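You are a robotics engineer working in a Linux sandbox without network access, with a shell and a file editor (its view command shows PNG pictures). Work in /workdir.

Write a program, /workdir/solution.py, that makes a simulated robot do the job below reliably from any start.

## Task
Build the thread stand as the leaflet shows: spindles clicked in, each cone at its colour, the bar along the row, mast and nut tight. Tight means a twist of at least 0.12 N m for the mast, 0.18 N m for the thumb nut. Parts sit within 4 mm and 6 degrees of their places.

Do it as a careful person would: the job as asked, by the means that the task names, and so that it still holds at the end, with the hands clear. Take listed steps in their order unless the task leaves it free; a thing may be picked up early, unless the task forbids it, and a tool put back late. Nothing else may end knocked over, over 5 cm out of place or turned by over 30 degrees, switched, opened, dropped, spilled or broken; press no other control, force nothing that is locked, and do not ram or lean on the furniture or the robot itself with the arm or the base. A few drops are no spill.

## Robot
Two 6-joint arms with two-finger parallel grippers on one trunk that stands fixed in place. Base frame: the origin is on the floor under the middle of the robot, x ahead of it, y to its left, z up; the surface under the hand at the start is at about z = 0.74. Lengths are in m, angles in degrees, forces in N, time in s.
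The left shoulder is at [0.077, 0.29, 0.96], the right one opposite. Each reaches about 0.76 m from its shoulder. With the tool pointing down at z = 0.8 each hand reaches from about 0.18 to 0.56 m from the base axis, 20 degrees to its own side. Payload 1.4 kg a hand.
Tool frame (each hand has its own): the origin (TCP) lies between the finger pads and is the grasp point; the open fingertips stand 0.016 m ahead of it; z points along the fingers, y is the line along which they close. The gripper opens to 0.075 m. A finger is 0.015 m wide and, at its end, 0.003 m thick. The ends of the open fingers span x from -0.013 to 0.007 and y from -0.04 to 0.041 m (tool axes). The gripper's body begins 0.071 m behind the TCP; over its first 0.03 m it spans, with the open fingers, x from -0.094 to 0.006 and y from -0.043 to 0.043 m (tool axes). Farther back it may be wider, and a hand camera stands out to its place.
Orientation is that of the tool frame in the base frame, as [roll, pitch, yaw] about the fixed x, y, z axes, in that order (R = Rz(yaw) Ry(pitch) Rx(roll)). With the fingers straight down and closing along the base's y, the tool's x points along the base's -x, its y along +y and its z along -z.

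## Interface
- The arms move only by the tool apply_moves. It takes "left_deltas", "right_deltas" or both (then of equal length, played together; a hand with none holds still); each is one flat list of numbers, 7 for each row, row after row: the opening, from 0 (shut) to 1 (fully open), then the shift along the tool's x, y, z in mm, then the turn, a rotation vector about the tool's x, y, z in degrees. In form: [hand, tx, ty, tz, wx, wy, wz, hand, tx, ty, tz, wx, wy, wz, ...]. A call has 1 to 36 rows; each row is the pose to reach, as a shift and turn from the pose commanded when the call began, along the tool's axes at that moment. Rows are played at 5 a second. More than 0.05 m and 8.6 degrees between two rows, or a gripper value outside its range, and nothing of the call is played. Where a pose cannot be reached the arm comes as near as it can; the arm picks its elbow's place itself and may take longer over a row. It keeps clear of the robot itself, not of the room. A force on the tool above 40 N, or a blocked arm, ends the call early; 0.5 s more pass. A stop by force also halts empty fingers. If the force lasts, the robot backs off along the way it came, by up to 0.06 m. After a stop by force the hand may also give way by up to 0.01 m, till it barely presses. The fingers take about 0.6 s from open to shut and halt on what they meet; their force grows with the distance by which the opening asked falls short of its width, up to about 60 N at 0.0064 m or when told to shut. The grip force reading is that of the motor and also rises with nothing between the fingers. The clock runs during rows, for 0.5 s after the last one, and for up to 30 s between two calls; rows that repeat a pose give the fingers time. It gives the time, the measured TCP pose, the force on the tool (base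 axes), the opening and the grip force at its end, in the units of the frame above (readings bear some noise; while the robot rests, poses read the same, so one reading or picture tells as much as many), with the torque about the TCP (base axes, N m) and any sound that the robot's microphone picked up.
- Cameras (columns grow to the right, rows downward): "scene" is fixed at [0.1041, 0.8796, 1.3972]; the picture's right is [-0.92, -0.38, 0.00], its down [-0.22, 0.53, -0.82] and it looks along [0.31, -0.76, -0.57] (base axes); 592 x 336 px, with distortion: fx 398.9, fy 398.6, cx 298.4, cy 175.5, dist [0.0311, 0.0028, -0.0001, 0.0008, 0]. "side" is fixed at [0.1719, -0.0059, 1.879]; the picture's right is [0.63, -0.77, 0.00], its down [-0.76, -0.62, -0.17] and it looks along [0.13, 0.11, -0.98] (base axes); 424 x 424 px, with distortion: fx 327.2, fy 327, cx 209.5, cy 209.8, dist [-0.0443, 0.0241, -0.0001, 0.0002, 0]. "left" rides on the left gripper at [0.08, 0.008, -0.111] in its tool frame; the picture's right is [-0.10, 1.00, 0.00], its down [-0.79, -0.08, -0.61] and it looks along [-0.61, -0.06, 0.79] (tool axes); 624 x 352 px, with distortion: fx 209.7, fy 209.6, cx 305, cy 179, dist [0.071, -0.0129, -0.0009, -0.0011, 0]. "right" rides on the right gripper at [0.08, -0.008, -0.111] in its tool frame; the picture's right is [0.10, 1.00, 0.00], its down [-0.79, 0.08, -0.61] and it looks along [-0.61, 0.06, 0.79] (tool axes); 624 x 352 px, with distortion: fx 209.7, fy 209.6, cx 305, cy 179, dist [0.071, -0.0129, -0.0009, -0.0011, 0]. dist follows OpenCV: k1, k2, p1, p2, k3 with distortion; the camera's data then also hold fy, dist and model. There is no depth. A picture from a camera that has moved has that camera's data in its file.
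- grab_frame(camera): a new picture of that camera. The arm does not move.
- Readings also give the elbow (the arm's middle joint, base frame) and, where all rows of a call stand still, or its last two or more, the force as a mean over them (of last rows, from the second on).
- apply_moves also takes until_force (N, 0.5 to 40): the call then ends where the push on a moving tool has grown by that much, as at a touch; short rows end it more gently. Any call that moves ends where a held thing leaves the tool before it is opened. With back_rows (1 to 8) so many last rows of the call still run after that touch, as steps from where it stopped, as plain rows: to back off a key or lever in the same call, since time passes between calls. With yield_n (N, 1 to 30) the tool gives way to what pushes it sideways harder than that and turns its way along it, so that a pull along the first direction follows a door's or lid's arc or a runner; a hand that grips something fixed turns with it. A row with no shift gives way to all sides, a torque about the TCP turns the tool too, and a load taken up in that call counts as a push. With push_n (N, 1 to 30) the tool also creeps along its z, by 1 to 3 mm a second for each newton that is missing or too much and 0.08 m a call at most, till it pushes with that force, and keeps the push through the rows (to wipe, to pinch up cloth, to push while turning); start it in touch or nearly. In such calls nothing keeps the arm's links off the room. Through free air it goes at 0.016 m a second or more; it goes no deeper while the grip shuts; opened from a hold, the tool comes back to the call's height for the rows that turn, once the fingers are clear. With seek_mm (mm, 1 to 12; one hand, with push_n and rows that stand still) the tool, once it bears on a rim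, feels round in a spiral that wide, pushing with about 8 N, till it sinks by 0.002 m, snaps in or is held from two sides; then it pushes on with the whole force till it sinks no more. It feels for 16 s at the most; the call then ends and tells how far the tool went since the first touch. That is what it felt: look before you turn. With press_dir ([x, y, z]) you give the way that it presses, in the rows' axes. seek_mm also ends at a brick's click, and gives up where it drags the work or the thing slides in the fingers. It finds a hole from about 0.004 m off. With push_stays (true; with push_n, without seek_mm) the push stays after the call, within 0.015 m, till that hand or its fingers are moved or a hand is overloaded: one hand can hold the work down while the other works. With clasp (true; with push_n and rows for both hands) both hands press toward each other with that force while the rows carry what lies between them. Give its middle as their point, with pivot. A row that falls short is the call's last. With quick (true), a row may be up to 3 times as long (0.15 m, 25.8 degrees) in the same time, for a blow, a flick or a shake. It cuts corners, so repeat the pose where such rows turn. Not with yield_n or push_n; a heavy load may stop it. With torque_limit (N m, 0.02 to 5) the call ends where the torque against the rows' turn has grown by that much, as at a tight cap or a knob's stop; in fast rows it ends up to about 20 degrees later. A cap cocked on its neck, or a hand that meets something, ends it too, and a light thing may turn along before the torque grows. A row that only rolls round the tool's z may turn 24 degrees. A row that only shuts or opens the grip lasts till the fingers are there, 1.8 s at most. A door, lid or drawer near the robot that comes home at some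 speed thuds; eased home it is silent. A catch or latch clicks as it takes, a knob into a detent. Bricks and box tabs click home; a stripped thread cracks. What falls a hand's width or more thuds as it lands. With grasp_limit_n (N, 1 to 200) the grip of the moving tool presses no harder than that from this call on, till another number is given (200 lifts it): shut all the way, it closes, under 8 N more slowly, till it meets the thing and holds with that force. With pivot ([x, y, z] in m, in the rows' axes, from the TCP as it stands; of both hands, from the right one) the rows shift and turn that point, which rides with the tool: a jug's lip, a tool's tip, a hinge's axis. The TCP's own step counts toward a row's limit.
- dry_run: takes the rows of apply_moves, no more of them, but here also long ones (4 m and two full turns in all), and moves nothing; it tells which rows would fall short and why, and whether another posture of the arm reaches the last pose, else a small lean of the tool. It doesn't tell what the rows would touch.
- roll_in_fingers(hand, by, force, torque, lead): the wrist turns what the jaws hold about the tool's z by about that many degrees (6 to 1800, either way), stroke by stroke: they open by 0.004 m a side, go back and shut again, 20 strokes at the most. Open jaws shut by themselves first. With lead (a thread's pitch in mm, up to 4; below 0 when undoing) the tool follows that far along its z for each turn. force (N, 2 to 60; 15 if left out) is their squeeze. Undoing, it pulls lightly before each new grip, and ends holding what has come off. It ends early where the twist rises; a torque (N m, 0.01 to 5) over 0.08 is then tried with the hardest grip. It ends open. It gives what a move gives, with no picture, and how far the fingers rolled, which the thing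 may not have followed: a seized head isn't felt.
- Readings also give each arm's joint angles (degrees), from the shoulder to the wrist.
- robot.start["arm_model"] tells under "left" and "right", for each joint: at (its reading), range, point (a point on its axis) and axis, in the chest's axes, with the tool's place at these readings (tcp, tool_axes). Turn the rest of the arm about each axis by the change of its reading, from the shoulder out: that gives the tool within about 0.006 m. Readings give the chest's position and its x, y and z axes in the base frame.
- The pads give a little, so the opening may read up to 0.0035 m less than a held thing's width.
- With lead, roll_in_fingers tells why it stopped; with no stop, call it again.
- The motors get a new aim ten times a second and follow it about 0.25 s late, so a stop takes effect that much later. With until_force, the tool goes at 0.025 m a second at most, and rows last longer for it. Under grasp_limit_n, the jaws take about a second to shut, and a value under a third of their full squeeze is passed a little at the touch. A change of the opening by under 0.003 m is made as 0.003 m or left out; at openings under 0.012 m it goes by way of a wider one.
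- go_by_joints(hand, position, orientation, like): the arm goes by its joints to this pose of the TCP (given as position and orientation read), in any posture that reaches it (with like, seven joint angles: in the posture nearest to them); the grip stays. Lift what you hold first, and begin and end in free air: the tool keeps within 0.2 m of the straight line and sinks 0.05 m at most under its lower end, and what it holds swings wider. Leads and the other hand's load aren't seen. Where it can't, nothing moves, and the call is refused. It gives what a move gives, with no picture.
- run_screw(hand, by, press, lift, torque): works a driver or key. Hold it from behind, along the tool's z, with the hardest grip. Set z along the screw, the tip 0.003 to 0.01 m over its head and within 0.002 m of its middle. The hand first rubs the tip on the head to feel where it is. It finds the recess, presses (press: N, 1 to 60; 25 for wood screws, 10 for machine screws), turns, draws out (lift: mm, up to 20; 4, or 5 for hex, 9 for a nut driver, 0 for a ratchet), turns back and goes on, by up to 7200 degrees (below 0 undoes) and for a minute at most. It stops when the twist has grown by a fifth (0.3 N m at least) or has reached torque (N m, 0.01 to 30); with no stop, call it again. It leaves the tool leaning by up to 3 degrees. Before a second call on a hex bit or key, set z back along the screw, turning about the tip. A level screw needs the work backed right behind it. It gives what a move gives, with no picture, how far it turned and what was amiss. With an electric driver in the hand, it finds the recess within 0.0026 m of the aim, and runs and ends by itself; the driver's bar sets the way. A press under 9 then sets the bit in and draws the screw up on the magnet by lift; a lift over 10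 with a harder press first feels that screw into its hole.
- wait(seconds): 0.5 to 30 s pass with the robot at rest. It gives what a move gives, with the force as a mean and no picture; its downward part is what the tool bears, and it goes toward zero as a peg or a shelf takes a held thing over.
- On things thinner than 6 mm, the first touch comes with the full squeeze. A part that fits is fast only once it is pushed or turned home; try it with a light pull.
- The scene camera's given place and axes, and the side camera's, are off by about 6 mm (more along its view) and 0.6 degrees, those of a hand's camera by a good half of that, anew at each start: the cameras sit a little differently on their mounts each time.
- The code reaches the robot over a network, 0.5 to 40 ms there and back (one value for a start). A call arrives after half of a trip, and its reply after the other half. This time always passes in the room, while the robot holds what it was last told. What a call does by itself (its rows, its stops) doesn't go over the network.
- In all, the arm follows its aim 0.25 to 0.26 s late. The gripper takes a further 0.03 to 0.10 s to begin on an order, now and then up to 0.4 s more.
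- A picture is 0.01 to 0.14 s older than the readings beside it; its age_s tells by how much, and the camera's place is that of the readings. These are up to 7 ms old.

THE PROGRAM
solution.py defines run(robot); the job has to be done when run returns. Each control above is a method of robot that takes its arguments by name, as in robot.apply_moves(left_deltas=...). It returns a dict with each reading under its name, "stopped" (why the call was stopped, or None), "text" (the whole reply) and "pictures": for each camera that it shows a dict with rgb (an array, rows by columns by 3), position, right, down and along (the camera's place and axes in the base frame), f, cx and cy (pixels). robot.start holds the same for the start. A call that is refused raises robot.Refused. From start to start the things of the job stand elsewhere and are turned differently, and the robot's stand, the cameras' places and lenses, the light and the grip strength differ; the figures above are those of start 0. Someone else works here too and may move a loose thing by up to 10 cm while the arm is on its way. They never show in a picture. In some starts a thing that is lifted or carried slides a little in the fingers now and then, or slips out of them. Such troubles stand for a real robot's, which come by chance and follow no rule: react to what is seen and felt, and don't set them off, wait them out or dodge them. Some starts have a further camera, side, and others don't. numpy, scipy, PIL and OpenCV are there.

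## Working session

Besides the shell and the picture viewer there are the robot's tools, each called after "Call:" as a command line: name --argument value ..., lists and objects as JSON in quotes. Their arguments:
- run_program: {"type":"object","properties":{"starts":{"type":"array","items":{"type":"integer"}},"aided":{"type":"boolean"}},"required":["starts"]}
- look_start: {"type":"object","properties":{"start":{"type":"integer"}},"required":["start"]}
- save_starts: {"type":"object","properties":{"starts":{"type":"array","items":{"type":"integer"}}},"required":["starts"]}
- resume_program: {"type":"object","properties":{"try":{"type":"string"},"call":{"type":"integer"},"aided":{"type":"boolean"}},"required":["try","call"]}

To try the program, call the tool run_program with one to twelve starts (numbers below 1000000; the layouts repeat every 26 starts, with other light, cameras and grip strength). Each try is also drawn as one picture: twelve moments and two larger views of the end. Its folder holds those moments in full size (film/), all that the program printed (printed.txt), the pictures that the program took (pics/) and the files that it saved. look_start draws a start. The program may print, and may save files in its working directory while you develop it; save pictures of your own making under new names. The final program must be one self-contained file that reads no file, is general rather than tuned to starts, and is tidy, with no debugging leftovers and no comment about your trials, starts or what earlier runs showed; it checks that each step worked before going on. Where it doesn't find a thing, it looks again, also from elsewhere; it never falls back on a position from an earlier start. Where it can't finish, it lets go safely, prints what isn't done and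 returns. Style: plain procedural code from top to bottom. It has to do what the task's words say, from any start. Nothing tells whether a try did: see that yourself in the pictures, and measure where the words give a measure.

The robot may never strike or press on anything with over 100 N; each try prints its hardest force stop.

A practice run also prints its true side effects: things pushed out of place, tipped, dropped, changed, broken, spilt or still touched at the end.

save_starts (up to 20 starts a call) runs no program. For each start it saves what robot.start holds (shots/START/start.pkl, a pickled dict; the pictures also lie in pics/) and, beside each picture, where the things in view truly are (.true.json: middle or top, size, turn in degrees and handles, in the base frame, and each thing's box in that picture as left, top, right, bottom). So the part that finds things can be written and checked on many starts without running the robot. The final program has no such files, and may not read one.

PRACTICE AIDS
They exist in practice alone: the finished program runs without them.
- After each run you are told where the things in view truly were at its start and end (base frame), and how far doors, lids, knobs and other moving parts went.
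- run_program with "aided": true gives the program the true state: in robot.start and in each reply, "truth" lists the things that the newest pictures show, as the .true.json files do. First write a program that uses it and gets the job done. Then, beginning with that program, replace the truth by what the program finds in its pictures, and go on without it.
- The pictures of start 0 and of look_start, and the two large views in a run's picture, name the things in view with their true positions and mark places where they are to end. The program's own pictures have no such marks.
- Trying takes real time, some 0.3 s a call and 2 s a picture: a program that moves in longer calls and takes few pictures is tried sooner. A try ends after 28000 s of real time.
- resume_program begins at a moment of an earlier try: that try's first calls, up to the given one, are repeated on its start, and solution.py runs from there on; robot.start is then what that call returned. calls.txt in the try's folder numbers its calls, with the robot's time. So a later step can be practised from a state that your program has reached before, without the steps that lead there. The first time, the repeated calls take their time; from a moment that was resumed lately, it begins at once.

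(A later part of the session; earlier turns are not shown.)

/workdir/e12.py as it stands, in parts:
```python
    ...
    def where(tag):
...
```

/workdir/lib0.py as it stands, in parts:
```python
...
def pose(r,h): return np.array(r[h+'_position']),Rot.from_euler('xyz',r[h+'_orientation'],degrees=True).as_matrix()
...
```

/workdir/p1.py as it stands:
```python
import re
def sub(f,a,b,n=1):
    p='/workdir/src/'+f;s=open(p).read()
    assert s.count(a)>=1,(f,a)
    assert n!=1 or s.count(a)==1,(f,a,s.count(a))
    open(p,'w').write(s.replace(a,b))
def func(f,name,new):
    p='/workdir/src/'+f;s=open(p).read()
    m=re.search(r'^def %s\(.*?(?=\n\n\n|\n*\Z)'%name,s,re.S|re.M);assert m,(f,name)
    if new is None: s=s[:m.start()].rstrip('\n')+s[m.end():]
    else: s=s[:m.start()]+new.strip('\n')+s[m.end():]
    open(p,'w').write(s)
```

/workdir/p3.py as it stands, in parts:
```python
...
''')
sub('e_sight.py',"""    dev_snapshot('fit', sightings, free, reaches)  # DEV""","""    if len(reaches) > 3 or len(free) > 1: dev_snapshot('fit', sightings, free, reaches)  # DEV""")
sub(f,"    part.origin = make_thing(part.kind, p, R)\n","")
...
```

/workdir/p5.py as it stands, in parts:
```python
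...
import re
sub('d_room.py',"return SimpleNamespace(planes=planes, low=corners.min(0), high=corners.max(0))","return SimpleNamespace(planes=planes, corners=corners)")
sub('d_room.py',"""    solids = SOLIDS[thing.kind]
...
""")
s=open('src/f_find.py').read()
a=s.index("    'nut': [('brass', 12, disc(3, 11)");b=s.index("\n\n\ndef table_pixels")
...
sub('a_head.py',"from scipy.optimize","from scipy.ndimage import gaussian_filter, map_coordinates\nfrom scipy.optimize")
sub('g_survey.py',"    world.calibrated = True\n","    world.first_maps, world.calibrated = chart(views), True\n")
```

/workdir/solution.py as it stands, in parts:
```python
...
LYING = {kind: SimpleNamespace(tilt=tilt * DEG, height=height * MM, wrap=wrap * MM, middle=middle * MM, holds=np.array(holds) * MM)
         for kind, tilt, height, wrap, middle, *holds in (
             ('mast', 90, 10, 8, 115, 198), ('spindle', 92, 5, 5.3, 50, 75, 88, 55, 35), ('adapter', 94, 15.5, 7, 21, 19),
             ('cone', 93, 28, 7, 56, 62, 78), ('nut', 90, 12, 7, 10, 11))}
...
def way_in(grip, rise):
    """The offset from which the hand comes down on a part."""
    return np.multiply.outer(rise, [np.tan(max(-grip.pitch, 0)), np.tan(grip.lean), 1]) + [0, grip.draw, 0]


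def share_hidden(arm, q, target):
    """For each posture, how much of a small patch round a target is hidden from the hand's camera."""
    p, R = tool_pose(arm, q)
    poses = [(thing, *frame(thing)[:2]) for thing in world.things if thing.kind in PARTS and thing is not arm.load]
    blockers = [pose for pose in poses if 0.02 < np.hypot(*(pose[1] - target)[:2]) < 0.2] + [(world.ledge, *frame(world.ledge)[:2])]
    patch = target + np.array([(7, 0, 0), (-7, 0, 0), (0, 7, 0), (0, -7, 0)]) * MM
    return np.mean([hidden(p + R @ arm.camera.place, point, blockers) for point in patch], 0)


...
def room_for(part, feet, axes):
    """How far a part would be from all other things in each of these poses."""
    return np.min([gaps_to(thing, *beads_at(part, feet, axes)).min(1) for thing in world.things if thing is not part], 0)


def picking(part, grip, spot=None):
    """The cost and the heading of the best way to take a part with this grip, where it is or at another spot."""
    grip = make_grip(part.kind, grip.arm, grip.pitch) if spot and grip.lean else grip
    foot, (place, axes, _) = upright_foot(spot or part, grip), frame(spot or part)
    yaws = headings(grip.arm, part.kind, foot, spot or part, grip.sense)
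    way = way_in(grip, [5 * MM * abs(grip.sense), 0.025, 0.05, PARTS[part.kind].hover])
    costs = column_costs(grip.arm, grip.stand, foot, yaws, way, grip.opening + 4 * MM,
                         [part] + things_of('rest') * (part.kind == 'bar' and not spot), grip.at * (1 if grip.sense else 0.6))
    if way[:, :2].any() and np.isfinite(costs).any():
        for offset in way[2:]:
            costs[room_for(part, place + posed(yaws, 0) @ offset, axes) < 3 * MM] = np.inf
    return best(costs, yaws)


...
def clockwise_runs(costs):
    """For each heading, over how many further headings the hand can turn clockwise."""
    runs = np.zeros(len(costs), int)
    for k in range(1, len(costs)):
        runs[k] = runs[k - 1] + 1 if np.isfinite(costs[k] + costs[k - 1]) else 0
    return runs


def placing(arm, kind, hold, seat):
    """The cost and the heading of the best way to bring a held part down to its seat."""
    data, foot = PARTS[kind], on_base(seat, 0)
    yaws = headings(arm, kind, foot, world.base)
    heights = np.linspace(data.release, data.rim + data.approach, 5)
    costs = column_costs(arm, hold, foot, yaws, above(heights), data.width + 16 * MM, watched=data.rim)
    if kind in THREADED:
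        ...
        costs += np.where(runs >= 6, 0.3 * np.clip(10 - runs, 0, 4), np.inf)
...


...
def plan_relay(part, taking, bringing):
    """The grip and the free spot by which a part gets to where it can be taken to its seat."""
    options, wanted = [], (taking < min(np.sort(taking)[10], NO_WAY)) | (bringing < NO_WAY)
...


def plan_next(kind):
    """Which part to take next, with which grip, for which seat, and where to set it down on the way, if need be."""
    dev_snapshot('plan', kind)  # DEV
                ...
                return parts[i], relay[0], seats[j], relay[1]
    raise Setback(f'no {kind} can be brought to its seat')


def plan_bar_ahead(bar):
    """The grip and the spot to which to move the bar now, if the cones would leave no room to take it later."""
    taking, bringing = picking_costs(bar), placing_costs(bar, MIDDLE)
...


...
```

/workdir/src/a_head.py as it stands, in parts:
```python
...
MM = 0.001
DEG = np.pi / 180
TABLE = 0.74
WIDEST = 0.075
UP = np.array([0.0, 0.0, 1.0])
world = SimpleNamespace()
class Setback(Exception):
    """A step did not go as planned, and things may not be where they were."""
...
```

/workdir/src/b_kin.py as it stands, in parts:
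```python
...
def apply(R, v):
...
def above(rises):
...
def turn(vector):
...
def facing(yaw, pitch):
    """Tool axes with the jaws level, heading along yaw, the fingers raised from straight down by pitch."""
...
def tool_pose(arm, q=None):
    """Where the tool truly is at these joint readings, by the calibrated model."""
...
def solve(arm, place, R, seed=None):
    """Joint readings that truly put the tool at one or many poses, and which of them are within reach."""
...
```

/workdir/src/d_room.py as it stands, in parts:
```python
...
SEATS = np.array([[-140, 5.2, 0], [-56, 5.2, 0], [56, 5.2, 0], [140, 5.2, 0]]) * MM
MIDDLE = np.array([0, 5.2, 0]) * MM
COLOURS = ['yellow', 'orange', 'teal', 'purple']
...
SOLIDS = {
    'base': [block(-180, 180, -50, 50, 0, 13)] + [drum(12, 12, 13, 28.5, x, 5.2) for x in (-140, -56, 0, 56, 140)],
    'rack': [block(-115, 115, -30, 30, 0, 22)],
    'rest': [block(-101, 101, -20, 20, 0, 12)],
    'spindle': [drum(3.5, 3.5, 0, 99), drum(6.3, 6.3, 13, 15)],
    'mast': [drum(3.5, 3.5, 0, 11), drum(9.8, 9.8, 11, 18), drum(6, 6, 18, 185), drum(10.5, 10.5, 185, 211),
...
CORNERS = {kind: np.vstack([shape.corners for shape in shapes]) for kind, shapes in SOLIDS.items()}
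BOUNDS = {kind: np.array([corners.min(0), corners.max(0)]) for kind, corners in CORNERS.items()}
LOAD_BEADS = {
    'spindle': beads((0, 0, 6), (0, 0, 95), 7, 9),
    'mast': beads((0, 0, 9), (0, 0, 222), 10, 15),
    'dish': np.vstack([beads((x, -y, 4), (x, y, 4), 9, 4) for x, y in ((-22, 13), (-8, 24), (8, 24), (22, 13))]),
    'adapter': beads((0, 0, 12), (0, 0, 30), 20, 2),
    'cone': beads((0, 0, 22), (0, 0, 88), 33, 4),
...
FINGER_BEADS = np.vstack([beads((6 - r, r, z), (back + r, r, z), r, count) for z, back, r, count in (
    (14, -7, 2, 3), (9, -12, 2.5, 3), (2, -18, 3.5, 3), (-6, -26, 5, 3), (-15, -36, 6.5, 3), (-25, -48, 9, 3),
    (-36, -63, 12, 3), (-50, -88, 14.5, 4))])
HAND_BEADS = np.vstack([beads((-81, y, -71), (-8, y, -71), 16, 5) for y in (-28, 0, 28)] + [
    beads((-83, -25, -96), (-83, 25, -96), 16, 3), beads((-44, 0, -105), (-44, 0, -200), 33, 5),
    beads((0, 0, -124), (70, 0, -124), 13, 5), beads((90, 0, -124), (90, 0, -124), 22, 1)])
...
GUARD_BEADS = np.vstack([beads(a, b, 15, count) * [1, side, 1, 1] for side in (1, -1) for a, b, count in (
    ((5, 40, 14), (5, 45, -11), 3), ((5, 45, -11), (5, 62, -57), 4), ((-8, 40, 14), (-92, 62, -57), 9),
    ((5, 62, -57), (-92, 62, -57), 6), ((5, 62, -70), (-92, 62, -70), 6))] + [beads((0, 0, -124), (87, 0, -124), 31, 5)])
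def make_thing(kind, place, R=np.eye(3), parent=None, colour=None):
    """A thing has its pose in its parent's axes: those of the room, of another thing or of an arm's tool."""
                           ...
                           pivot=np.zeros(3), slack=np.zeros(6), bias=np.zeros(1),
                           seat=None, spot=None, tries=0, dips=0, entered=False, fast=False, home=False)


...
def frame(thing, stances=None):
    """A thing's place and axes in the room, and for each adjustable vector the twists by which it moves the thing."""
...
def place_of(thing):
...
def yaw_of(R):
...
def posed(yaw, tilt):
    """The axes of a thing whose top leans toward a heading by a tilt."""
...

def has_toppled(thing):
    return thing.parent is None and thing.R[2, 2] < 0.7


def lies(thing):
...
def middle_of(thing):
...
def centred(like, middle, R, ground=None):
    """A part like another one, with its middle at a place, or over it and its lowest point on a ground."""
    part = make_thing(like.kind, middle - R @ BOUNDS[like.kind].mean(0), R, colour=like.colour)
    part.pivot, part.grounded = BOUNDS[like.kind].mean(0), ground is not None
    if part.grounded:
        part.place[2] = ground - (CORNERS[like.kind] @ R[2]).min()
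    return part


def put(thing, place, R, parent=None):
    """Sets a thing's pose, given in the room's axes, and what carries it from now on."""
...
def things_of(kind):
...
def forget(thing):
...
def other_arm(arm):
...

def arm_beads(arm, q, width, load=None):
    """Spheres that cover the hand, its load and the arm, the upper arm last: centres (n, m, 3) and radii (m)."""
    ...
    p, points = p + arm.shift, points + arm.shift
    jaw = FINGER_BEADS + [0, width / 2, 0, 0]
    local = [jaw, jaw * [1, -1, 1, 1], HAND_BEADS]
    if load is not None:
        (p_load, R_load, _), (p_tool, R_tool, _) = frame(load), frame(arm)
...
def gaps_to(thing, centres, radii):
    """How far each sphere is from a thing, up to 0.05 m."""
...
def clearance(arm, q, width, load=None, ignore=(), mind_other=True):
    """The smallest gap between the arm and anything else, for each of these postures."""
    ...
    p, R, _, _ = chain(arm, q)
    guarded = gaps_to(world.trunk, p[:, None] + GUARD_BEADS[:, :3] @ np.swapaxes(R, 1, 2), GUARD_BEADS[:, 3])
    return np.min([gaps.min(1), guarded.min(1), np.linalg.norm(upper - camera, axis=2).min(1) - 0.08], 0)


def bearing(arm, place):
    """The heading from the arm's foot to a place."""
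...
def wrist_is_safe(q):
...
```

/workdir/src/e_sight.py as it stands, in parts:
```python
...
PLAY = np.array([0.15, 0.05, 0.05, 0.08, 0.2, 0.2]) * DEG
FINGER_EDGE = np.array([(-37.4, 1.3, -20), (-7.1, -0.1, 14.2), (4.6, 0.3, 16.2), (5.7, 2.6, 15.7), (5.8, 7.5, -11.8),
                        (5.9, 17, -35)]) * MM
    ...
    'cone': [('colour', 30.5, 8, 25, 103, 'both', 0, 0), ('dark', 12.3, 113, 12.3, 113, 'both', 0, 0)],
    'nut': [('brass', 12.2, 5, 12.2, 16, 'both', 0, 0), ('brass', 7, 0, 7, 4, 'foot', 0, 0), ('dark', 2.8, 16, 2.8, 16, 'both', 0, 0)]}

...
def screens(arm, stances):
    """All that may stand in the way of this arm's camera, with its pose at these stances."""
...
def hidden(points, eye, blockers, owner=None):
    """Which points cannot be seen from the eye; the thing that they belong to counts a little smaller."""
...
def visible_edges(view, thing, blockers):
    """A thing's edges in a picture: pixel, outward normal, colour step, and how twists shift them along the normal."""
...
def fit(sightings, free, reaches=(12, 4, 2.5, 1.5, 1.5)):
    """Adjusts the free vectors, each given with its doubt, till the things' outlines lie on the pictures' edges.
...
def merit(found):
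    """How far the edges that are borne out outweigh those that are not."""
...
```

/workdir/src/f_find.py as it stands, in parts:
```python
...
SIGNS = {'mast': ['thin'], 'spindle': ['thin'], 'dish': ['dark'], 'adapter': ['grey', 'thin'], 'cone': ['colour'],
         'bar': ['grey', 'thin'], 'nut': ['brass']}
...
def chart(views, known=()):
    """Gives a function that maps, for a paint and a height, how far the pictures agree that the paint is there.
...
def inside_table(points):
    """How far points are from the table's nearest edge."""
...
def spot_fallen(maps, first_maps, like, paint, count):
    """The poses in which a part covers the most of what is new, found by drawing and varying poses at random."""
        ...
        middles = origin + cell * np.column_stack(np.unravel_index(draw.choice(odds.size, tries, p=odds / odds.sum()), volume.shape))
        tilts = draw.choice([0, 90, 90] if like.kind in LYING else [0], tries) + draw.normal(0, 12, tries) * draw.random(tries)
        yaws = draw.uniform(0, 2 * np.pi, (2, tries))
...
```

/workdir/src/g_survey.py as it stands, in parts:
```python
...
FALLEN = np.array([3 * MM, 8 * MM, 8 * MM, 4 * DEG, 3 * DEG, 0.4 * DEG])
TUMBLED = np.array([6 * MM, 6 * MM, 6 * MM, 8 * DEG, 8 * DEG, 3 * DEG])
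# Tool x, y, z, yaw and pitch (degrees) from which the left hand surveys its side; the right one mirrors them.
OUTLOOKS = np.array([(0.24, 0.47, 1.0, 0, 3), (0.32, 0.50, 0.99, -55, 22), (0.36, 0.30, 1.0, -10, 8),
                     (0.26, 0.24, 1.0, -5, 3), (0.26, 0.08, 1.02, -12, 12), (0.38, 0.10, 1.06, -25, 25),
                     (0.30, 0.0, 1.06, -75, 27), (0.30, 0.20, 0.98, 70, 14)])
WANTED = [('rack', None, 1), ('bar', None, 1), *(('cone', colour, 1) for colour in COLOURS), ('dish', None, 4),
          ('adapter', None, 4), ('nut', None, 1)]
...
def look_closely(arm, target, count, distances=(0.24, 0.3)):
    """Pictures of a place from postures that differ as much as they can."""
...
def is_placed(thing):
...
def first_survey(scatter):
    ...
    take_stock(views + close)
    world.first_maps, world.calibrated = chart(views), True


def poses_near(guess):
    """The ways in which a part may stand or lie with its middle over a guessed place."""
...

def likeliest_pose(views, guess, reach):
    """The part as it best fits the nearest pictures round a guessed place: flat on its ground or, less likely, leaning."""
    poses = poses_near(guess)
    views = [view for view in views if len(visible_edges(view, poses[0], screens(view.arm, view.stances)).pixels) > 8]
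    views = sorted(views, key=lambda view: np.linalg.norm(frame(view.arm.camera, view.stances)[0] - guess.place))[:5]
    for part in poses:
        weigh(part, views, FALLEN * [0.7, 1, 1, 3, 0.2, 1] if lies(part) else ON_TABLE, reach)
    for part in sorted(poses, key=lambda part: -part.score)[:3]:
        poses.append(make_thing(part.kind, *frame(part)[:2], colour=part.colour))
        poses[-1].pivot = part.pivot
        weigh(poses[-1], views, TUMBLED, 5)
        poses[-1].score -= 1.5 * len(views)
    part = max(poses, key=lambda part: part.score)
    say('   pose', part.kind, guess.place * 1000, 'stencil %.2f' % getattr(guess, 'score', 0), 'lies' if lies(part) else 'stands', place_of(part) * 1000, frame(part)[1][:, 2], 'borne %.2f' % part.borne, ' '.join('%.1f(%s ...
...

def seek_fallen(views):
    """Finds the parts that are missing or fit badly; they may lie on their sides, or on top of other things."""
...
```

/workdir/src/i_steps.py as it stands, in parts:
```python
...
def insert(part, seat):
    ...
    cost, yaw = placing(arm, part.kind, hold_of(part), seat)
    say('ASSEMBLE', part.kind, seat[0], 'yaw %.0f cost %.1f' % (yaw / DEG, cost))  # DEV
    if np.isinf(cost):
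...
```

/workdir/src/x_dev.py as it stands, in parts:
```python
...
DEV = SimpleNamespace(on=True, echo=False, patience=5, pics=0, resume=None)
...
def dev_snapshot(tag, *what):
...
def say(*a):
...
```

```bash
cd /workdir; cp -r src old/src_mid; cat > /tmp/e.py <<'EOF'
from p1 import *
# ---- d_room
sub('d_room.py','''def has_toppled(thing):''','''def leaning_of(R):
    """The heading toward which a thing's top leans, and its tilt."""
    return np.arctan2(R[1, 2], R[0, 2]), np.arccos(np.clip(R[2, 2], -1, 1))


def has_toppled(thing):''')
sub('d_room.py','''    part.pivot, part.grounded = BOUNDS[like.kind].mean(0), ground is not None
    if part.grounded:
''','''    part.pivot = BOUNDS[like.kind].mean(0)
    if ground:
''')
sub('d_room.py','''def arm_beads(arm''','''def hand_beads(width):
    jaw = FINGER_BEADS + [0, width / 2, 0, 0]
    return np.vstack([jaw, jaw * [1, -1, 1, 1], HAND_BEADS])


def beads_at(own, places, axes):
    return places[..., None, :] + own[:, :3] @ np.swapaxes(axes, -1, -2), own[:, 3]


def arm_beads(arm''')
sub('d_room.py','''    jaw = FINGER_BEADS + [0, width / 2, 0, 0]
    local = [jaw, jaw * [1, -1, 1, 1], HAND_BEADS]
''','''    local = [hand_beads(width)]
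''')
sub('d_room.py','''    guarded = gaps_to(world.trunk, p[:, None] + GUARD_BEADS[:, :3] @ np.swapaxes(R, 1, 2), GUARD_BEADS[:, 3])
''','''    guarded = gaps_to(world.trunk, *beads_at(GUARD_BEADS, p, R))
''')
sub('d_room.py','''def bearing(arm, place):''','''def gaps_between(centres, radii, others, other_radii):
    """The smallest gap between two sets of spheres, for each pair of their poses."""
    squares = (centres ** 2).sum(-1)[..., None] + (others ** 2).sum(-1)[..., None, :] - 2 * centres @ np.swapaxes(others, -1, -2)
    return (np.sqrt(squares.clip(0)) - radii[:, None] - other_radii).min((-1, -2))


def bearing(arm, place):''')
sub('d_room.py',"seat=None, spot=None, tries=0,","seat=None, spot=None, origin=None, tries=0,")
# ---- e_sight
sub('e_sight.py',"""    'nut': [('brass', 12.2, 5, 12.2, 16, 'both', 0, 0), ('brass', 7, 0, 7, 4, 'foot', 0, 0), ('dark', 2.8, 16, 2.8, 16, 'both', 0, 0)]}""",
"""    'nut': [('brass', 12.2, 5, 12.2, 16, 'both', 0, 0), ('brass', 7, 0, 7, 4, 'foot', 0, 0)] + [
        ('dark', 2.8, z, 2.8, z, 'both', 0, 0) for z in (0, 16)]}""")
sub('f_find.py',"[0, 90, 90] if like.kind in LYING else [0]","[0, 90, 90] if like.kind in HOLDS else [0]")
sub('g_survey.py',"world.first_maps, world.calibrated = chart(views), True","world.first_views, world.calibrated = views, True")
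# ---- g_survey
func('g_survey.py','poses_near','''
def ground_under(place):
    """The height of the table, or of the base or the rack where they lie under a place."""
    point = np.array([[*place[:2], TABLE + 5 * MM]])
    return TABLE + max([SOLIDS[thing.kind][0].corners[:, 2].max() for thing in things_of('base') + things_of('rack')
                        if gaps_to(thing, point, np.array(0.0))[0] < 0], default=0)


def poses_near(guess):
    """The ways in which a part may stand, lean or lie about a guessed pose."""
    middle, R = middle_of(guess), frame(guess)[1]
    if guess.kind in RODS + ('bar',):
        along = R[:, int(guess.kind in RODS) * 2] * np.ptp(CORNERS[guess.kind]) / 14
        return [centred(guess, middle + shift * along, R @ flip) for shift in (0, -1, 1, -2, 2)
                for flip in [np.eye(3), posed(0, np.pi)][:1 + (guess.kind in RODS)]]
    return [centred(guess, middle, R)] + [
        centred(guess, middle, posed(yaw * DEG, tilt * DEG), TABLE if 0 < tilt < 45 else ground_under(middle))
        for tilt in TILTS[guess.kind] for yaw in range(0, 360 if tilt % 180 else 1, 30 if tilt > 45 else 60)]
''')
func('g_survey.py','weigh','''
def weigh(part, views, reach):
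    """Fits a part to pictures from the pose that it has, and notes how well they bear it out."""
    plays = [view.stances[view.arm.name].play for view in views]
    before = np.array(plays)
    free = [(part.slack, TUMBLED)] + [(play, 2 * PLAY + 0.1 * DEG) for play in plays]
    found = fit([(view, [part]) for view in views], free, (reach, 4, 3, 2))
    part.score, part.borne = merit(found), merit(found) / (sum(edges.weights.sum() for edges in found) + 6) + 0.4
    for play, old in zip(plays, before):
        play[:] = old
    put(part, *frame(part)[:2])
    return part


def come_to_rest(part):
    """The part with its pose rounded off to the nearest one in which it rests flat, if it is close to that."""
    middle, (yaw, tilt) = middle_of(part), leaning_of(part.R)
    ground, flat = ground_under(middle), min(TILTS[part.kind], key=lambda flat: abs(flat * DEG - tilt) + (0 < flat < 45)) * DEG
    spin = posed(yaw_of(part.R) - yaw, 0) if tilt < 45 * DEG else np.eye(3)
    resting = centred(part, middle, posed(yaw, flat) @ spin, ground)
    close = abs(flat - tilt) < 1.5 * DEG + 6 * MM / np.ptp(CORNERS[part.kind]) and abs(middle_of(resting)[2] - middle[2]) < 5 * MM
    resting = resting if close else centred(part, middle, posed(yaw, tilt) @ spin)
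    resting.score, resting.borne = part.score, part.borne
    return resting
''')
func('g_survey.py','likeliest_pose','''
def likeliest_pose(views, guess, reach):
    """The part as it best fits the nearest pictures about a guessed pose."""
    views = [view for view in views if len(visible_edges(view, guess, screens(view.arm, view.stances)).pixels) > 8]
    views = sorted(views, key=lambda view: np.linalg.norm(frame(view.arm.camera, view.stances)[0] - middle_of(guess)))[:5]
    poses = sorted((weigh(part, views, reach) for part in poses_near(guess)), key=lambda part: -part.score)
    for part in poses[:3] * 2:
        shift = world.random.normal(0, [MM, MM, 0.04 * np.ptp(CORNERS[part.kind][:, 2])])
        poses.append(weigh(centred(part, middle_of(part) + part.R @ shift, part.R), views, 5))
    part = come_to_rest(max(poses, key=lambda part: part.score))
    say('   pose', part.kind, (middle_of(guess) * 1000).round(), '%.2f' % getattr(guess, 'score', 0), '->', (middle_of(part) * 1000).round(), (np.array(leaning_of(part.R)) / DEG).round(), 'borne %.2f' % part.borne, ' '.join('%.0f(%.0f,%.0f)' % (p.score, *np.array(leaning_of(p.R)) / DEG) for p in sorted(poses, key=lambda p: -p.score)[:5]))  # DEV
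    return part
''')
func('g_survey.py','examine','''
def look_at(place, count):
    """Close pictures of a place by the nearer hand."""
    arm = min(world.arms, key=lambda arm: np.linalg.norm(place - arm.point[0]))
    return look_closely(arm, place, count, (0.17, 0.2)) or look_closely(arm, place, count)


def examine(views, part):
    """Looks closely at a part that is not made out for sure, and keeps it as it then seems, if it is there at all."""
    views += look_at(middle_of(part), 4)
    forget(part)
    dev_snapshot('examine', views, part)  # DEV
    part = likeliest_pose(views, part, 12)
    if part.borne > (0.3 if part.kind == 'cone' else 0.45) and room_for(part, part.place, part.R) > -0.015:
        world.things.append(part)
''')
func('g_survey.py','seek_fallen','''
def seek_fallen(views, earlier):
    """Examines the loose parts that are not as they were earlier, and seeks the missing ones, also among other things."""
    dev_snapshot('seek', views, earlier)  # DEV
    for part in [thing for thing in world.things if thing.kind in ('dish', 'adapter', 'cone', 'nut') and thing.parent is None]:
        if not any(old.kind == part.kind and old.R[2, 2] > 0.995 and np.linalg.norm(old.place - part.place) < 0.008 for old in earlier):
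            examine(views, part)
    for kind, colour, count in [('mast', None, 1), ('spindle', None, 4)] + WANTED[1:]:
        def missing():
            return count - sum(thing.kind == kind and thing.colour == colour for thing in world.things)

        if missing() and world.lost and world.lost.kind == kind:
            views += look_closely(world.lost.arm, np.r_[world.lost.place[:2], TABLE], 4)
        if missing():
            maps = chart(views, [thing for thing in world.things if thing.kind in PARTS or thing.kind == 'leaflet'])
            like, first_maps = make_thing(kind, np.zeros(3), colour=colour), chart(world.first_views)
            dev_snapshot('missing', views, like)  # DEV
            guesses = [guess for paint in SIGNS[kind] for guess in spot_fallen(
                maps, first_maps, like, colour if paint == 'colour' else paint, missing() + 2)]
            for part in sorted((likeliest_pose(views, guess, 6) for guess in guesses), key=lambda part: -part.score)[:missing() + 2]:
                if missing() and part.borne > 0.25 and room_for(part, part.place, part.R) > -0.015:
                    world.things.append(part)
                    examine(views, part)
''')
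sub('g_survey.py',"""TUMBLED = np.array([6 * MM, 6 * MM, 6 * MM, 8 * DEG, 8 * DEG, 3 * DEG])
""","""TUMBLED = np.array([6 * MM, 6 * MM, 6 * MM, 8 * DEG, 8 * DEG, 3 * DEG])
# The tilts (degrees) at which a part may come to rest; under 45 it leans on something.
TILTS = {'mast': [90], 'spindle': [0, 92], 'dish': [0, 14, 27], 'adapter': [0, 94, 180], 'cone': [0, 93], 'bar': [0],
         'nut': [0, 90, 180]}
""")
EOF
PYTHONPATH=. python3 /tmp/e.py
cat > src/h_plan.py <<'EOF'


# ---------------------------------------------------------------- choosing arm, grip and heading


def handling(tip, width, hover, approach, rim, seat, release, dip, proof, pitches, force=200):
    return SimpleNamespace(tip=tip * MM, width=width * MM, hover=hover * MM, approach=approach * MM, rim=rim * MM,
                           seat=seat * MM, release=release * MM, dip=dip * MM, proof=proof * MM, force=force,
                           opening=min(WIDEST, (width + 20) * MM), pitches=np.arange(pitches[0], pitches[1] + 1, 5) * DEG)


# Height of the fingertips on the part and its width there; how far above the part and above its rim the hand starts
# to look; heights of its foot over the table at the rim, on its seat and where it may be let go; how far it is dipped
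# past the rim, and how far it has to go to count as entered; the fingers' pitches.
PARTS = {'mast': handling(190, 21, 50, 30, 29.5, 17.5, 17.5, 7.5, 3.8, (5, 60)),
         'spindle': handling(69, 7, 70, 40, 29.5, 17, 17, 9, 4.5, (5, 60)),
         'dish': handling(6.5, 20, 90, 40, 114, 33.5, 70, 15, 10, (-25, 60)),
         'adapter': handling(14, 33, 90, 40, 113.5, 48, 85, 15, 10, (-25, 60)),
         'cone': handling(75, 54, 70, 50, 91, 35.5, 37, 12, 6, (-20, 60), force=15),
         'bar': handling(2.5, 18, 80, 22, 247, 228.5, 228.5, 12, 7, (10, 45)),
         'nut': handling(6, 24, 90, 25, 247, 236.5, 239, 7, 2.6, (-25, 60))}
# Where along its axis a toppled part can be gripped, its width there, and how much lower the fingertips go.
HOLDS = {'mast': [(198, 21, 8)] + [(at, 11, 7) for at in (125, 95, 155, 65, 35)],
         'spindle': [(at, 7, 5.5) for at in (44, 76, 32, 88, 58)],
         'adapter': [(17, 33, 7), (10, 34, 7), (17, 33, 3)],
         'cone': [(62, 55, 7), (78, 53, 7), (42, 57, 7)],
         'nut': [(9, 24, 4.5)]}
TOPPLED_PITCHES = np.array([-35, -30, -25, -20, -10, 0, 10, 20, 30, 40]) * DEG
RODS = ('mast', 'spindle')
THREADED = ('mast', 'nut')
PAD = np.array([-1.5, 0, 9]) * MM
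TURNS = np.arange(-110, 111, 10) * DEG
NO_WAY = 50.0


def stand_for(pitch, lean, tip):
    """An upright part's foot and axes in the tool's axes, with the fingertips at a height on it."""
    R = turn([-lean, 0, 0]) @ facing(0, pitch)
    height = tip - (FINGER_EDGE[1:3] * [1, 0, 1] @ R[2]).min()
    return -R.T @ [-R[0] @ PAD, (height - 4 * MM) * np.tan(lean), height], R.T


def upright_grip(kind, arm, pitch, lean=0.0, draw=0.0, higher=0.0):
    """A way to take a standing part; hold is its foot and axes in the tool's axes."""
    data = PARTS[kind]
    hold = stand_for(pitch, lean, data.tip + higher - 17 * MM * abs(lean))
    return SimpleNamespace(arm=arm, pitch=pitch, lean=lean, draw=draw, tilt=0, at=data.tip + higher, width=data.width,
                           stand=hold, hold=hold, opening=data.opening + 1.2 * abs(draw),
                           cost=(pitch / (25 * DEG) - 1) ** 2 + abs(draw) / (8 * MM) + higher / (4 * MM))


def toppled_grip(arm, pitch, lean, draw, tilt, at, width, wrap):
    """A way to take a part whose top is tilted ahead, or behind; stand is as if it stood under the gripped point."""
    foot, axes = stand_for(pitch, 0.0, at - wrap)
    point, tilted = foot + at * axes[:, 2], axes @ posed(0, tilt)
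    leaning = axes @ turn([lean, 0, 0])
    return SimpleNamespace(arm=arm, pitch=pitch, lean=lean, draw=draw, tilt=tilt, at=at, width=width,
                           stand=(point - at * leaning[:, 2], leaning), hold=(point - at * tilted[:, 2], tilted),
                           opening=min(WIDEST, width + (11 if draw else 16) * MM), cost=2 * bool(draw) + 2 * bool(lean))


def fits_in_hand(kind, grip):
    """Whether the shut fingers and the hand touch a part only where they grip it."""
    own = hand_beads(grip.width)
    gaps = gaps_to(make_thing(kind, *grip.hold), own[:, :3], own[:, 3])
    return gaps.min() > -2 * MM and gaps[-len(HAND_BEADS):].min() > 4 * MM


def grips(part):
    """The ways to take a part. Where there is little room, the hand may lean aside and draw the part over as it shuts."""
    if not has_toppled(part):
        slants = [(0, 0)] + [(13 * DEG * side, draw * MM * side) for side in (1, -1) for draw in (7, 14)] * (part.kind == 'bar')
        return [upright_grip(part.kind, arm, pitch, *slant) for arm in world.arms for pitch in PARTS[part.kind].pitches
                for slant in slants]
    tilts = np.array([1, -1]) * leaning_of(part.R)[1] if lies(part) else [np.pi]
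    slants = [(0, 0), (0, 3), (0, -3)] + [(18, 0), (-18, 0), (18, 3), (-18, -3)] * int(lies(part))
    options = [toppled_grip(arm, pitch, lean * DEG, draw * MM, tilt, *np.array(hold) * MM) for hold in HOLDS.get(part.kind, [])
               for arm in world.arms for pitch in TOPPLED_PITCHES for tilt in tilts for lean, draw in slants]
    return [grip for grip in options if fits_in_hand(part.kind, grip)]


def hold_of(part):
    (p, R, _), (p_tool, R_tool, _) = frame(part), frame(part.parent)
    return R_tool.T @ (p - p_tool), R_tool.T @ R


def is_held(part):
    return hasattr(part.parent, 'stance')


def tool_for(hold, foot, yaw, offset=np.zeros(3), slant=np.eye(3)):
    """The tool pose that has a held part with this heading at an offset from a foot; both count in slanted axes."""
    heading = slant @ posed(np.ravel(yaw), 0).reshape(np.shape(yaw) + (3, 3))
    R = heading @ hold[1].T
    return foot + apply(heading, offset) - R @ hold[0], R


def way_in(grip, rise):
    """The offset from which the hand comes down on a part."""
    return np.multiply.outer(rise, [np.tan(max(-grip.pitch, 0)), np.tan(grip.lean), 1]) + [0, grip.draw, 0]


def gripping(part, grip, yaw, rise):
    """The tool pose on the way to a part; it slants with a part that leans or is offered by the other hand."""
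    p, R, _ = frame(part)
    slant = R if is_held(part) or (part.parent is None and 0.7 <= part.R[2, 2] < 0.997) else np.eye(3)
    return tool_for(grip.stand, p + (R[:, 2] - slant[:, 2]) * grip.at, yaw, way_in(grip, rise), slant)


def share_hidden(arm, q, target):
    """For each posture, how much of a small patch round a target is hidden from the hand's camera."""
    p, R = tool_pose(arm, q)
    poses = [(thing, *frame(thing)[:2]) for thing in world.things if thing.kind in PARTS and thing is not arm.load]
    blockers = [pose for pose in poses if 0.02 < np.hypot(*(pose[1] - target)[:2]) < 0.2 and not has_toppled(pose[0])]
    patch = target + np.array([(7, 0, 0), (-7, 0, 0), (0, 7, 0), (0, -7, 0)]) * MM
    return np.mean([hidden(p + R @ arm.camera.place, point, blockers + [(world.ledge, *frame(world.ledge)[:2])]) for point in patch], 0)


def way_costs(arm, poses, width, ignore=(), watched=None):
    """For each row of tool poses, how awkward it is to move the hand through them.

    watched is a point that the camera should see. After setbacks, chance has a say too.
    """
    q, ok = solve(arm, *poses)
    room = np.minimum(q - arm.low, arm.high - q).min((1, 2))
    ok = (ok & wrist_is_safe(q)).all(1) & (room > 2 * DEG)
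    costs = np.full(len(ok), np.inf)
    if not ok.any():
        return costs
    q, postures = q[ok], q[ok].reshape(-1, 6)
    gaps = clearance(arm, postures, width, ignore=ignore, mind_other=False).reshape(len(q), -1).min(1)
    costs[ok] = np.where(gaps < (1 if arm.load else 2.5) * MM, np.inf, 5 * np.clip(1 - gaps / 0.016, 0, 1) ** 2 + (5 * DEG / room[ok]) ** 2
                         + (np.abs(q[..., 4] - 90 * DEG).max(1) / (70 * DEG)) ** 2
                         + (np.abs(q[..., 5]).max(1) / (130 * DEG)) ** 2 + (25 * DEG / q[..., 2].min(1)) ** 2)
    if watched is not None and np.isfinite(costs).any():
        costs[ok] += 5 * share_hidden(arm, postures, watched).reshape(len(q), -1).mean(1)
    return costs + np.clip(world.setbacks - 1, 0, 2) * (world.random.uniform() + world.random.uniform(size=len(costs)))


def column_costs(arm, hold, foot, yaws, heights, width, **minding):
    """For each heading, how awkward it is to move a held part through these heights over a foot."""
    return way_costs(arm, tool_for(hold, foot, yaws[:, None], above(heights)), width, **minding)


def headings(arm, kind, foot, row):
    """The headings that an upright part may be handled with; the bar is gripped along its row."""
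    return yaw_of(frame(row)[1]) + np.array([0, np.pi]) if kind == 'bar' else bearing(arm, foot) + TURNS


def best(costs, yaws):
    return costs.min(), yaws[costs.argmin()]


def room_for(part, feet, axes):
    """How far a part would be from all other things in each of these poses."""
    spheres = beads_at(LOAD_BEADS[part.kind], feet, axes)
    return np.min([gaps_to(thing, *spheres).min(-1) for thing in world.things if thing is not part], 0)


def picking(part, grip, spot=None):
    """The cost and the heading of the best way to take a part with this grip, where it is or at another spot."""
    grip = upright_grip(part.kind, grip.arm, grip.pitch) if spot and grip.lean else grip
    (foot, axes, _), rises = frame(spot or part), [5 * MM * bool(grip.tilt), 0.025, 0.05, PARTS[part.kind].hover]
    yaws = np.array([yaw_of(axes) + np.pi * (grip.tilt < 0)]) if lies(spot or part) else headings(grip.arm, part.kind, foot, spot or part)
    costs = way_costs(grip.arm, gripping(spot or part, grip, yaws[:, None], rises), grip.opening + 4 * MM * (not grip.tilt),
                      [part] + things_of('rest') * (part.kind == 'bar' and not spot),
                      foot + axes[:, 2] * grip.at * (1 if grip.tilt else 0.6))
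    if not grip.tilt and way_in(grip, rises)[:, :2].any() and np.isfinite(costs).any():
        for offset in way_in(grip, rises[2:]):
            costs[room_for(part, foot + posed(yaws, 0) @ offset, axes) < 3 * MM] = np.inf
    return best(costs, yaws)


def on_base(seat, height):
    p, R, _ = frame(world.base)
    return p + R @ (seat + height * UP)


def clockwise_runs(costs):
    """For each heading, over how many further headings the hand can turn clockwise."""
    runs = np.zeros(len(costs), int)
    for k in range(1, len(costs)):
        runs[k] = runs[k - 1] + 1 if np.isfinite(costs[k] + costs[k - 1]) else 0
    return runs


def placing(arm, kind, hold, seat):
    """The cost and the heading of the best way to bring a held part down to its seat."""
    data, foot = PARTS[kind], on_base(seat, 0)
    yaws = headings(arm, kind, foot, world.base)
    heights = np.linspace(data.release, data.rim + data.approach, 5)
    costs = column_costs(arm, hold, foot, yaws, heights, data.width + 16 * MM, watched=foot + data.rim * UP)
    if kind in THREADED:
        runs = clockwise_runs(column_costs(arm, hold, foot, yaws, [data.rim - 8 * MM, data.rim + 0.02], data.opening))
        costs += np.where(runs >= 6, 0.3 * np.clip(10 - runs, 0, 4), np.inf)
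    elif data.release > data.seat:
        costs += np.isinf(column_costs(arm, hold, foot, yaws, [data.seat + 5 * MM], data.width + 16 * MM))
    return best(costs, yaws)


def suits_seat(kind, grip):
    """Whether a grip holds a part high enough, and enough from above, to put it on its seat."""
    return grip.at > PARTS[kind].tip - 0.015 and grip.hold[1][2, 2] < (-0.46 if kind in RODS else -0.3) and grip.tilt >= 0


def picking_costs(part, spot=None):
    return np.array([picking(part, grip, spot)[0] + grip.cost for grip in grips(part)])


def placing_costs(part, seat):
    return np.array([np.inf if grip.lean else placing(grip.arm, part.kind, grip.hold, seat)[0] for grip in grips(part)])


def stack_at(seat):
    return [thing for thing in world.things if thing.parent is world.base and abs(thing.place[0] - seat[0]) < 0.01]


def open_seats(kind):
    return [seat for seat in ([MIDDLE] if kind in ('mast', 'bar', 'nut') else SEATS)
            if all(thing.kind != kind for thing in stack_at(seat))]


def belongs(part, seat):
    return part.colour is None or SEATS[COLOURS.index(part.colour), 0] == seat[0]


def best_seat(part, arm, hold):
    """The cost and the seat to which a part in this hold is most easily brought."""
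    return min(((min(placing(arm, part.kind, hold, seat)[0], NO_WAY), seat) for seat in open_seats(part.kind) if belongs(part, seat)),
               key=lambda option: option[0])


def free_spots(part, tilt):
    """Places on the table with room for a part at this tilt, the middle ones first."""
    turns = np.arange(0, 360, 30) if tilt % 180 else [0, 45, 90, 135] if part.kind == 'bar' else [0]
    spots = [centred(part, np.array([x, y, 0]), posed(yaw * DEG, tilt * DEG), TABLE)
             for y in np.arange(-0.4, 0.46, 0.05) for x in np.arange(0.24, 0.6, 0.04) for yaw in turns]
    feet, axes = np.array([spot.place for spot in spots]), np.array([spot.R for spot in spots])
    centres, radii = beads_at(LOAD_BEADS[part.kind], feet, axes)
    ok = (room_for(part, feet, axes) > (0.015 if tilt else 0.03)) & ((inside_table(centres) - radii).min(1) > 0.025)
    return [spots[k] for k in np.argsort(np.linalg.norm(centres.mean(1)[:, :2] - [0.38, 0], axis=1)) if ok[k]]


def plan_relay(part, taking, bringing):
    """The grip and the free spot by which a part gets to where it can be taken to its seat."""
    options = []
    for spot in free_spots(part, 0)[:40] * int(taking.min() < NO_WAY):
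        standing = picking_costs(part, spot)
        cost = (taking + standing).min() + (standing + bringing).min()
        if cost < NO_WAY:
            options.append((cost, grips(part)[(taking + standing).argmin()], spot))
        if len(options) == 6:
            break
    return min(options, key=lambda option: option[0])[1:] if options else None


def second_grips(kind, giver, hold, width):
    """The grips and headings with which the other hand has room to take a part from this hold, each with that room."""
    yaws, options = np.arange(0, 360, 15) * DEG, []
    p, R = tool_for(hold, np.zeros(3), 0.0)
    shut, backing = beads_at(hand_beads(width), p, R), beads_at(hand_beads(width + 14 * MM), p - np.outer([0, 0.015, 0.03], R[:, 2]), R)
    for pitch in np.arange(5, 51, 15) * DEG:
        for higher in (0, 0.008, 0.016)[:1 if kind in THREADED else 3]:
            grip = upright_grip(kind, other_arm(giver), pitch, higher=higher)
            coming = beads_at(hand_beads(grip.opening), *tool_for(grip.hold, np.zeros(3), yaws[:, None], above([0, 0.015, 0.03])))
            holding = beads_at(hand_beads(grip.width), *tool_for(grip.hold, np.zeros(3), yaws[:, None]))
            gaps = np.minimum(gaps_between(*coming, *shut).min(1), gaps_between(*holding, *backing).min(1))
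            options += [(grip, yaw, gap) for yaw, gap in zip(yaws, gaps) if gap > 3 * MM]
    return options


def plan_meeting(part, giver, hold, width):
    """Draws poses in which the hands may meet to pass a part on: the cost, the giver's posture, the grip and its heading."""
    taker, draw, side, count = other_arm(giver), world.random.uniform, np.sign(giver.point[0, 1]), 4000
    options = second_grips(part.kind, giver, hold, width)
    if not options:
        return np.inf, None, None, None
    picks = [options[k] for k in world.random.integers(len(options), size=count)]
    p = draw([0.28, -0.12, 0.92], [0.5, 0.12, 1.18], (count, 3))
    R = facing(-side * draw(0, 130, count) * DEG, draw(0, 95, count) * DEG) @ turn(above(draw(-130, 130, count) * DEG))
    feet, axes = p + R @ hold[0], R @ hold[1]
    ways = [tool_for(grip.hold, foot, np.array([yaw]), above([0, 0.06]), slant) for (grip, yaw, _), foot, slant in zip(picks, feet, axes)]
    places, turns = (np.array(values) for values in zip(*ways))
    costs = way_costs(taker, (places, turns), WIDEST, [part])
    costs += [grip.cost / 2 + 6 * MM / gap for grip, _, gap in picks]
    near = np.argsort(costs)[:min(400, np.isfinite(costs).sum())]
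    costs = costs[near] + way_costs(giver, (p[near, None] - R[near, None, :, 2] * [[0], [0.06]], R[near, None]), WIDEST, [part])
    costs[room_for(part, feet[near], axes[near]) < 0.03] = np.inf
    for k in np.argsort(costs)[:np.isfinite(costs).sum()]:
        (grip, yaw, _), posture = picks[near[k]], solve(giver, p[near[k]], R[near[k]])[0]
        spheres, (others, radii) = arm_beads(giver, posture[None], width), arm_beads(taker, solve(taker, *ways[near[k]])[0], WIDEST)
        if gaps_between(*spheres, others[:, -19:], radii[-19:]).min() > 0.03:
            return costs[k], posture, grip, yaw
    return np.inf, None, None, None


def plan_rescue(part):
    """The best grip for a toppled part: one that takes it to its seat, or one from which the other hand can take it."""
    options, taking, plans, known = grips(part), picking_costs(part), [], {}
    for k in np.argsort(taking)[:np.isfinite(taking).sum()]:
        grip = options[k]
        key = grip.arm.name, grip.pitch, grip.tilt, grip.at
        if key not in known and suits_seat(part.kind, grip):
            known[key] = best_seat(part, grip.arm, grip.hold)[0]
        elif key not in known:
            gaps = [gap for _, _, gap in second_grips(part.kind, grip.arm, grip.hold, grip.width)]
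            onward = best_seat(part, other_arm(grip.arm), upright_grip(part.kind, grip.arm, 25 * DEG).hold)[0]
            known[key] = 4 + min(onward, 8) + (12 * MM / np.median(gaps) + 20 / len(gaps) if gaps else NO_WAY)
        plans.append((taking[k] + known[key], grip))
    say('plan rescue', part.kind, len(plans), 'of', len(options), ['%.1f' % c for c in sorted(c for c, _ in plans)[:3]])  # DEV
    return min(plans, key=lambda plan: plan[0])[1] if plans else None


def plan_next(kind):
    """Which part to take next, with which grip, for which seat, and where to set it down on the way, if need be."""
    dev_snapshot('plan', kind)  # DEV
    parts, seats = [part for part in things_of(kind) if not is_placed(part)], open_seats(kind)
    for part in [part for part in parts if has_toppled(part)]:
        grip = plan_rescue(part)
        if grip:
            return part, grip, best_seat(part, grip.arm, grip.hold)[1], None
    parts = [part for part in parts if not has_toppled(part)]
    if not parts:
        raise Setback(f'no {kind} can be taken')
    taking, bringing = [picking_costs(part) for part in parts], [placing_costs(parts[0], seat) for seat in seats]
    costs = np.array([[min((a + b).min(), NO_WAY) if belongs(part, seat) else 10 * NO_WAY
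                       for seat, b in zip(seats, bringing)] for part, a in zip(parts, taking)])
    for i, j in sorted(zip(*linear_sum_assignment(costs)), key=lambda pair: (abs(seats[pair[1]][0]), costs[pair])):
        say('plan', kind, place_of(parts[i]) * 1000, seats[j][0], 'cost %.1f' % costs[i, j])  # DEV
        if costs[i, j] < NO_WAY:
            return parts[i], grips(parts[i])[(taking[i] + bringing[j]).argmin()], seats[j], None
        if belongs(parts[i], seats[j]):
            relay = plan_relay(parts[i], taking[i], bringing[j])
            if relay:
                return parts[i], relay[0], seats[j], relay[1]
    raise Setback(f'no {kind} can be brought to its seat')


def plan_bar_ahead(bar):
    """The grip and the spot to which to move the bar now, if the cones would leave no room to take it later."""
    taking, bringing = picking_costs(bar), placing_costs(bar, MIDDLE)
    present = world.things
    world.things = present + [make_thing('cone', seat + PARTS['cone'].seat * UP, parent=world.base) for seat in SEATS]
    relay = plan_relay(bar, taking, bringing) if (picking_costs(bar) + bringing).min() > 7 else None
    world.things = present
    return relay
EOF
```

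```text
(no output)
```

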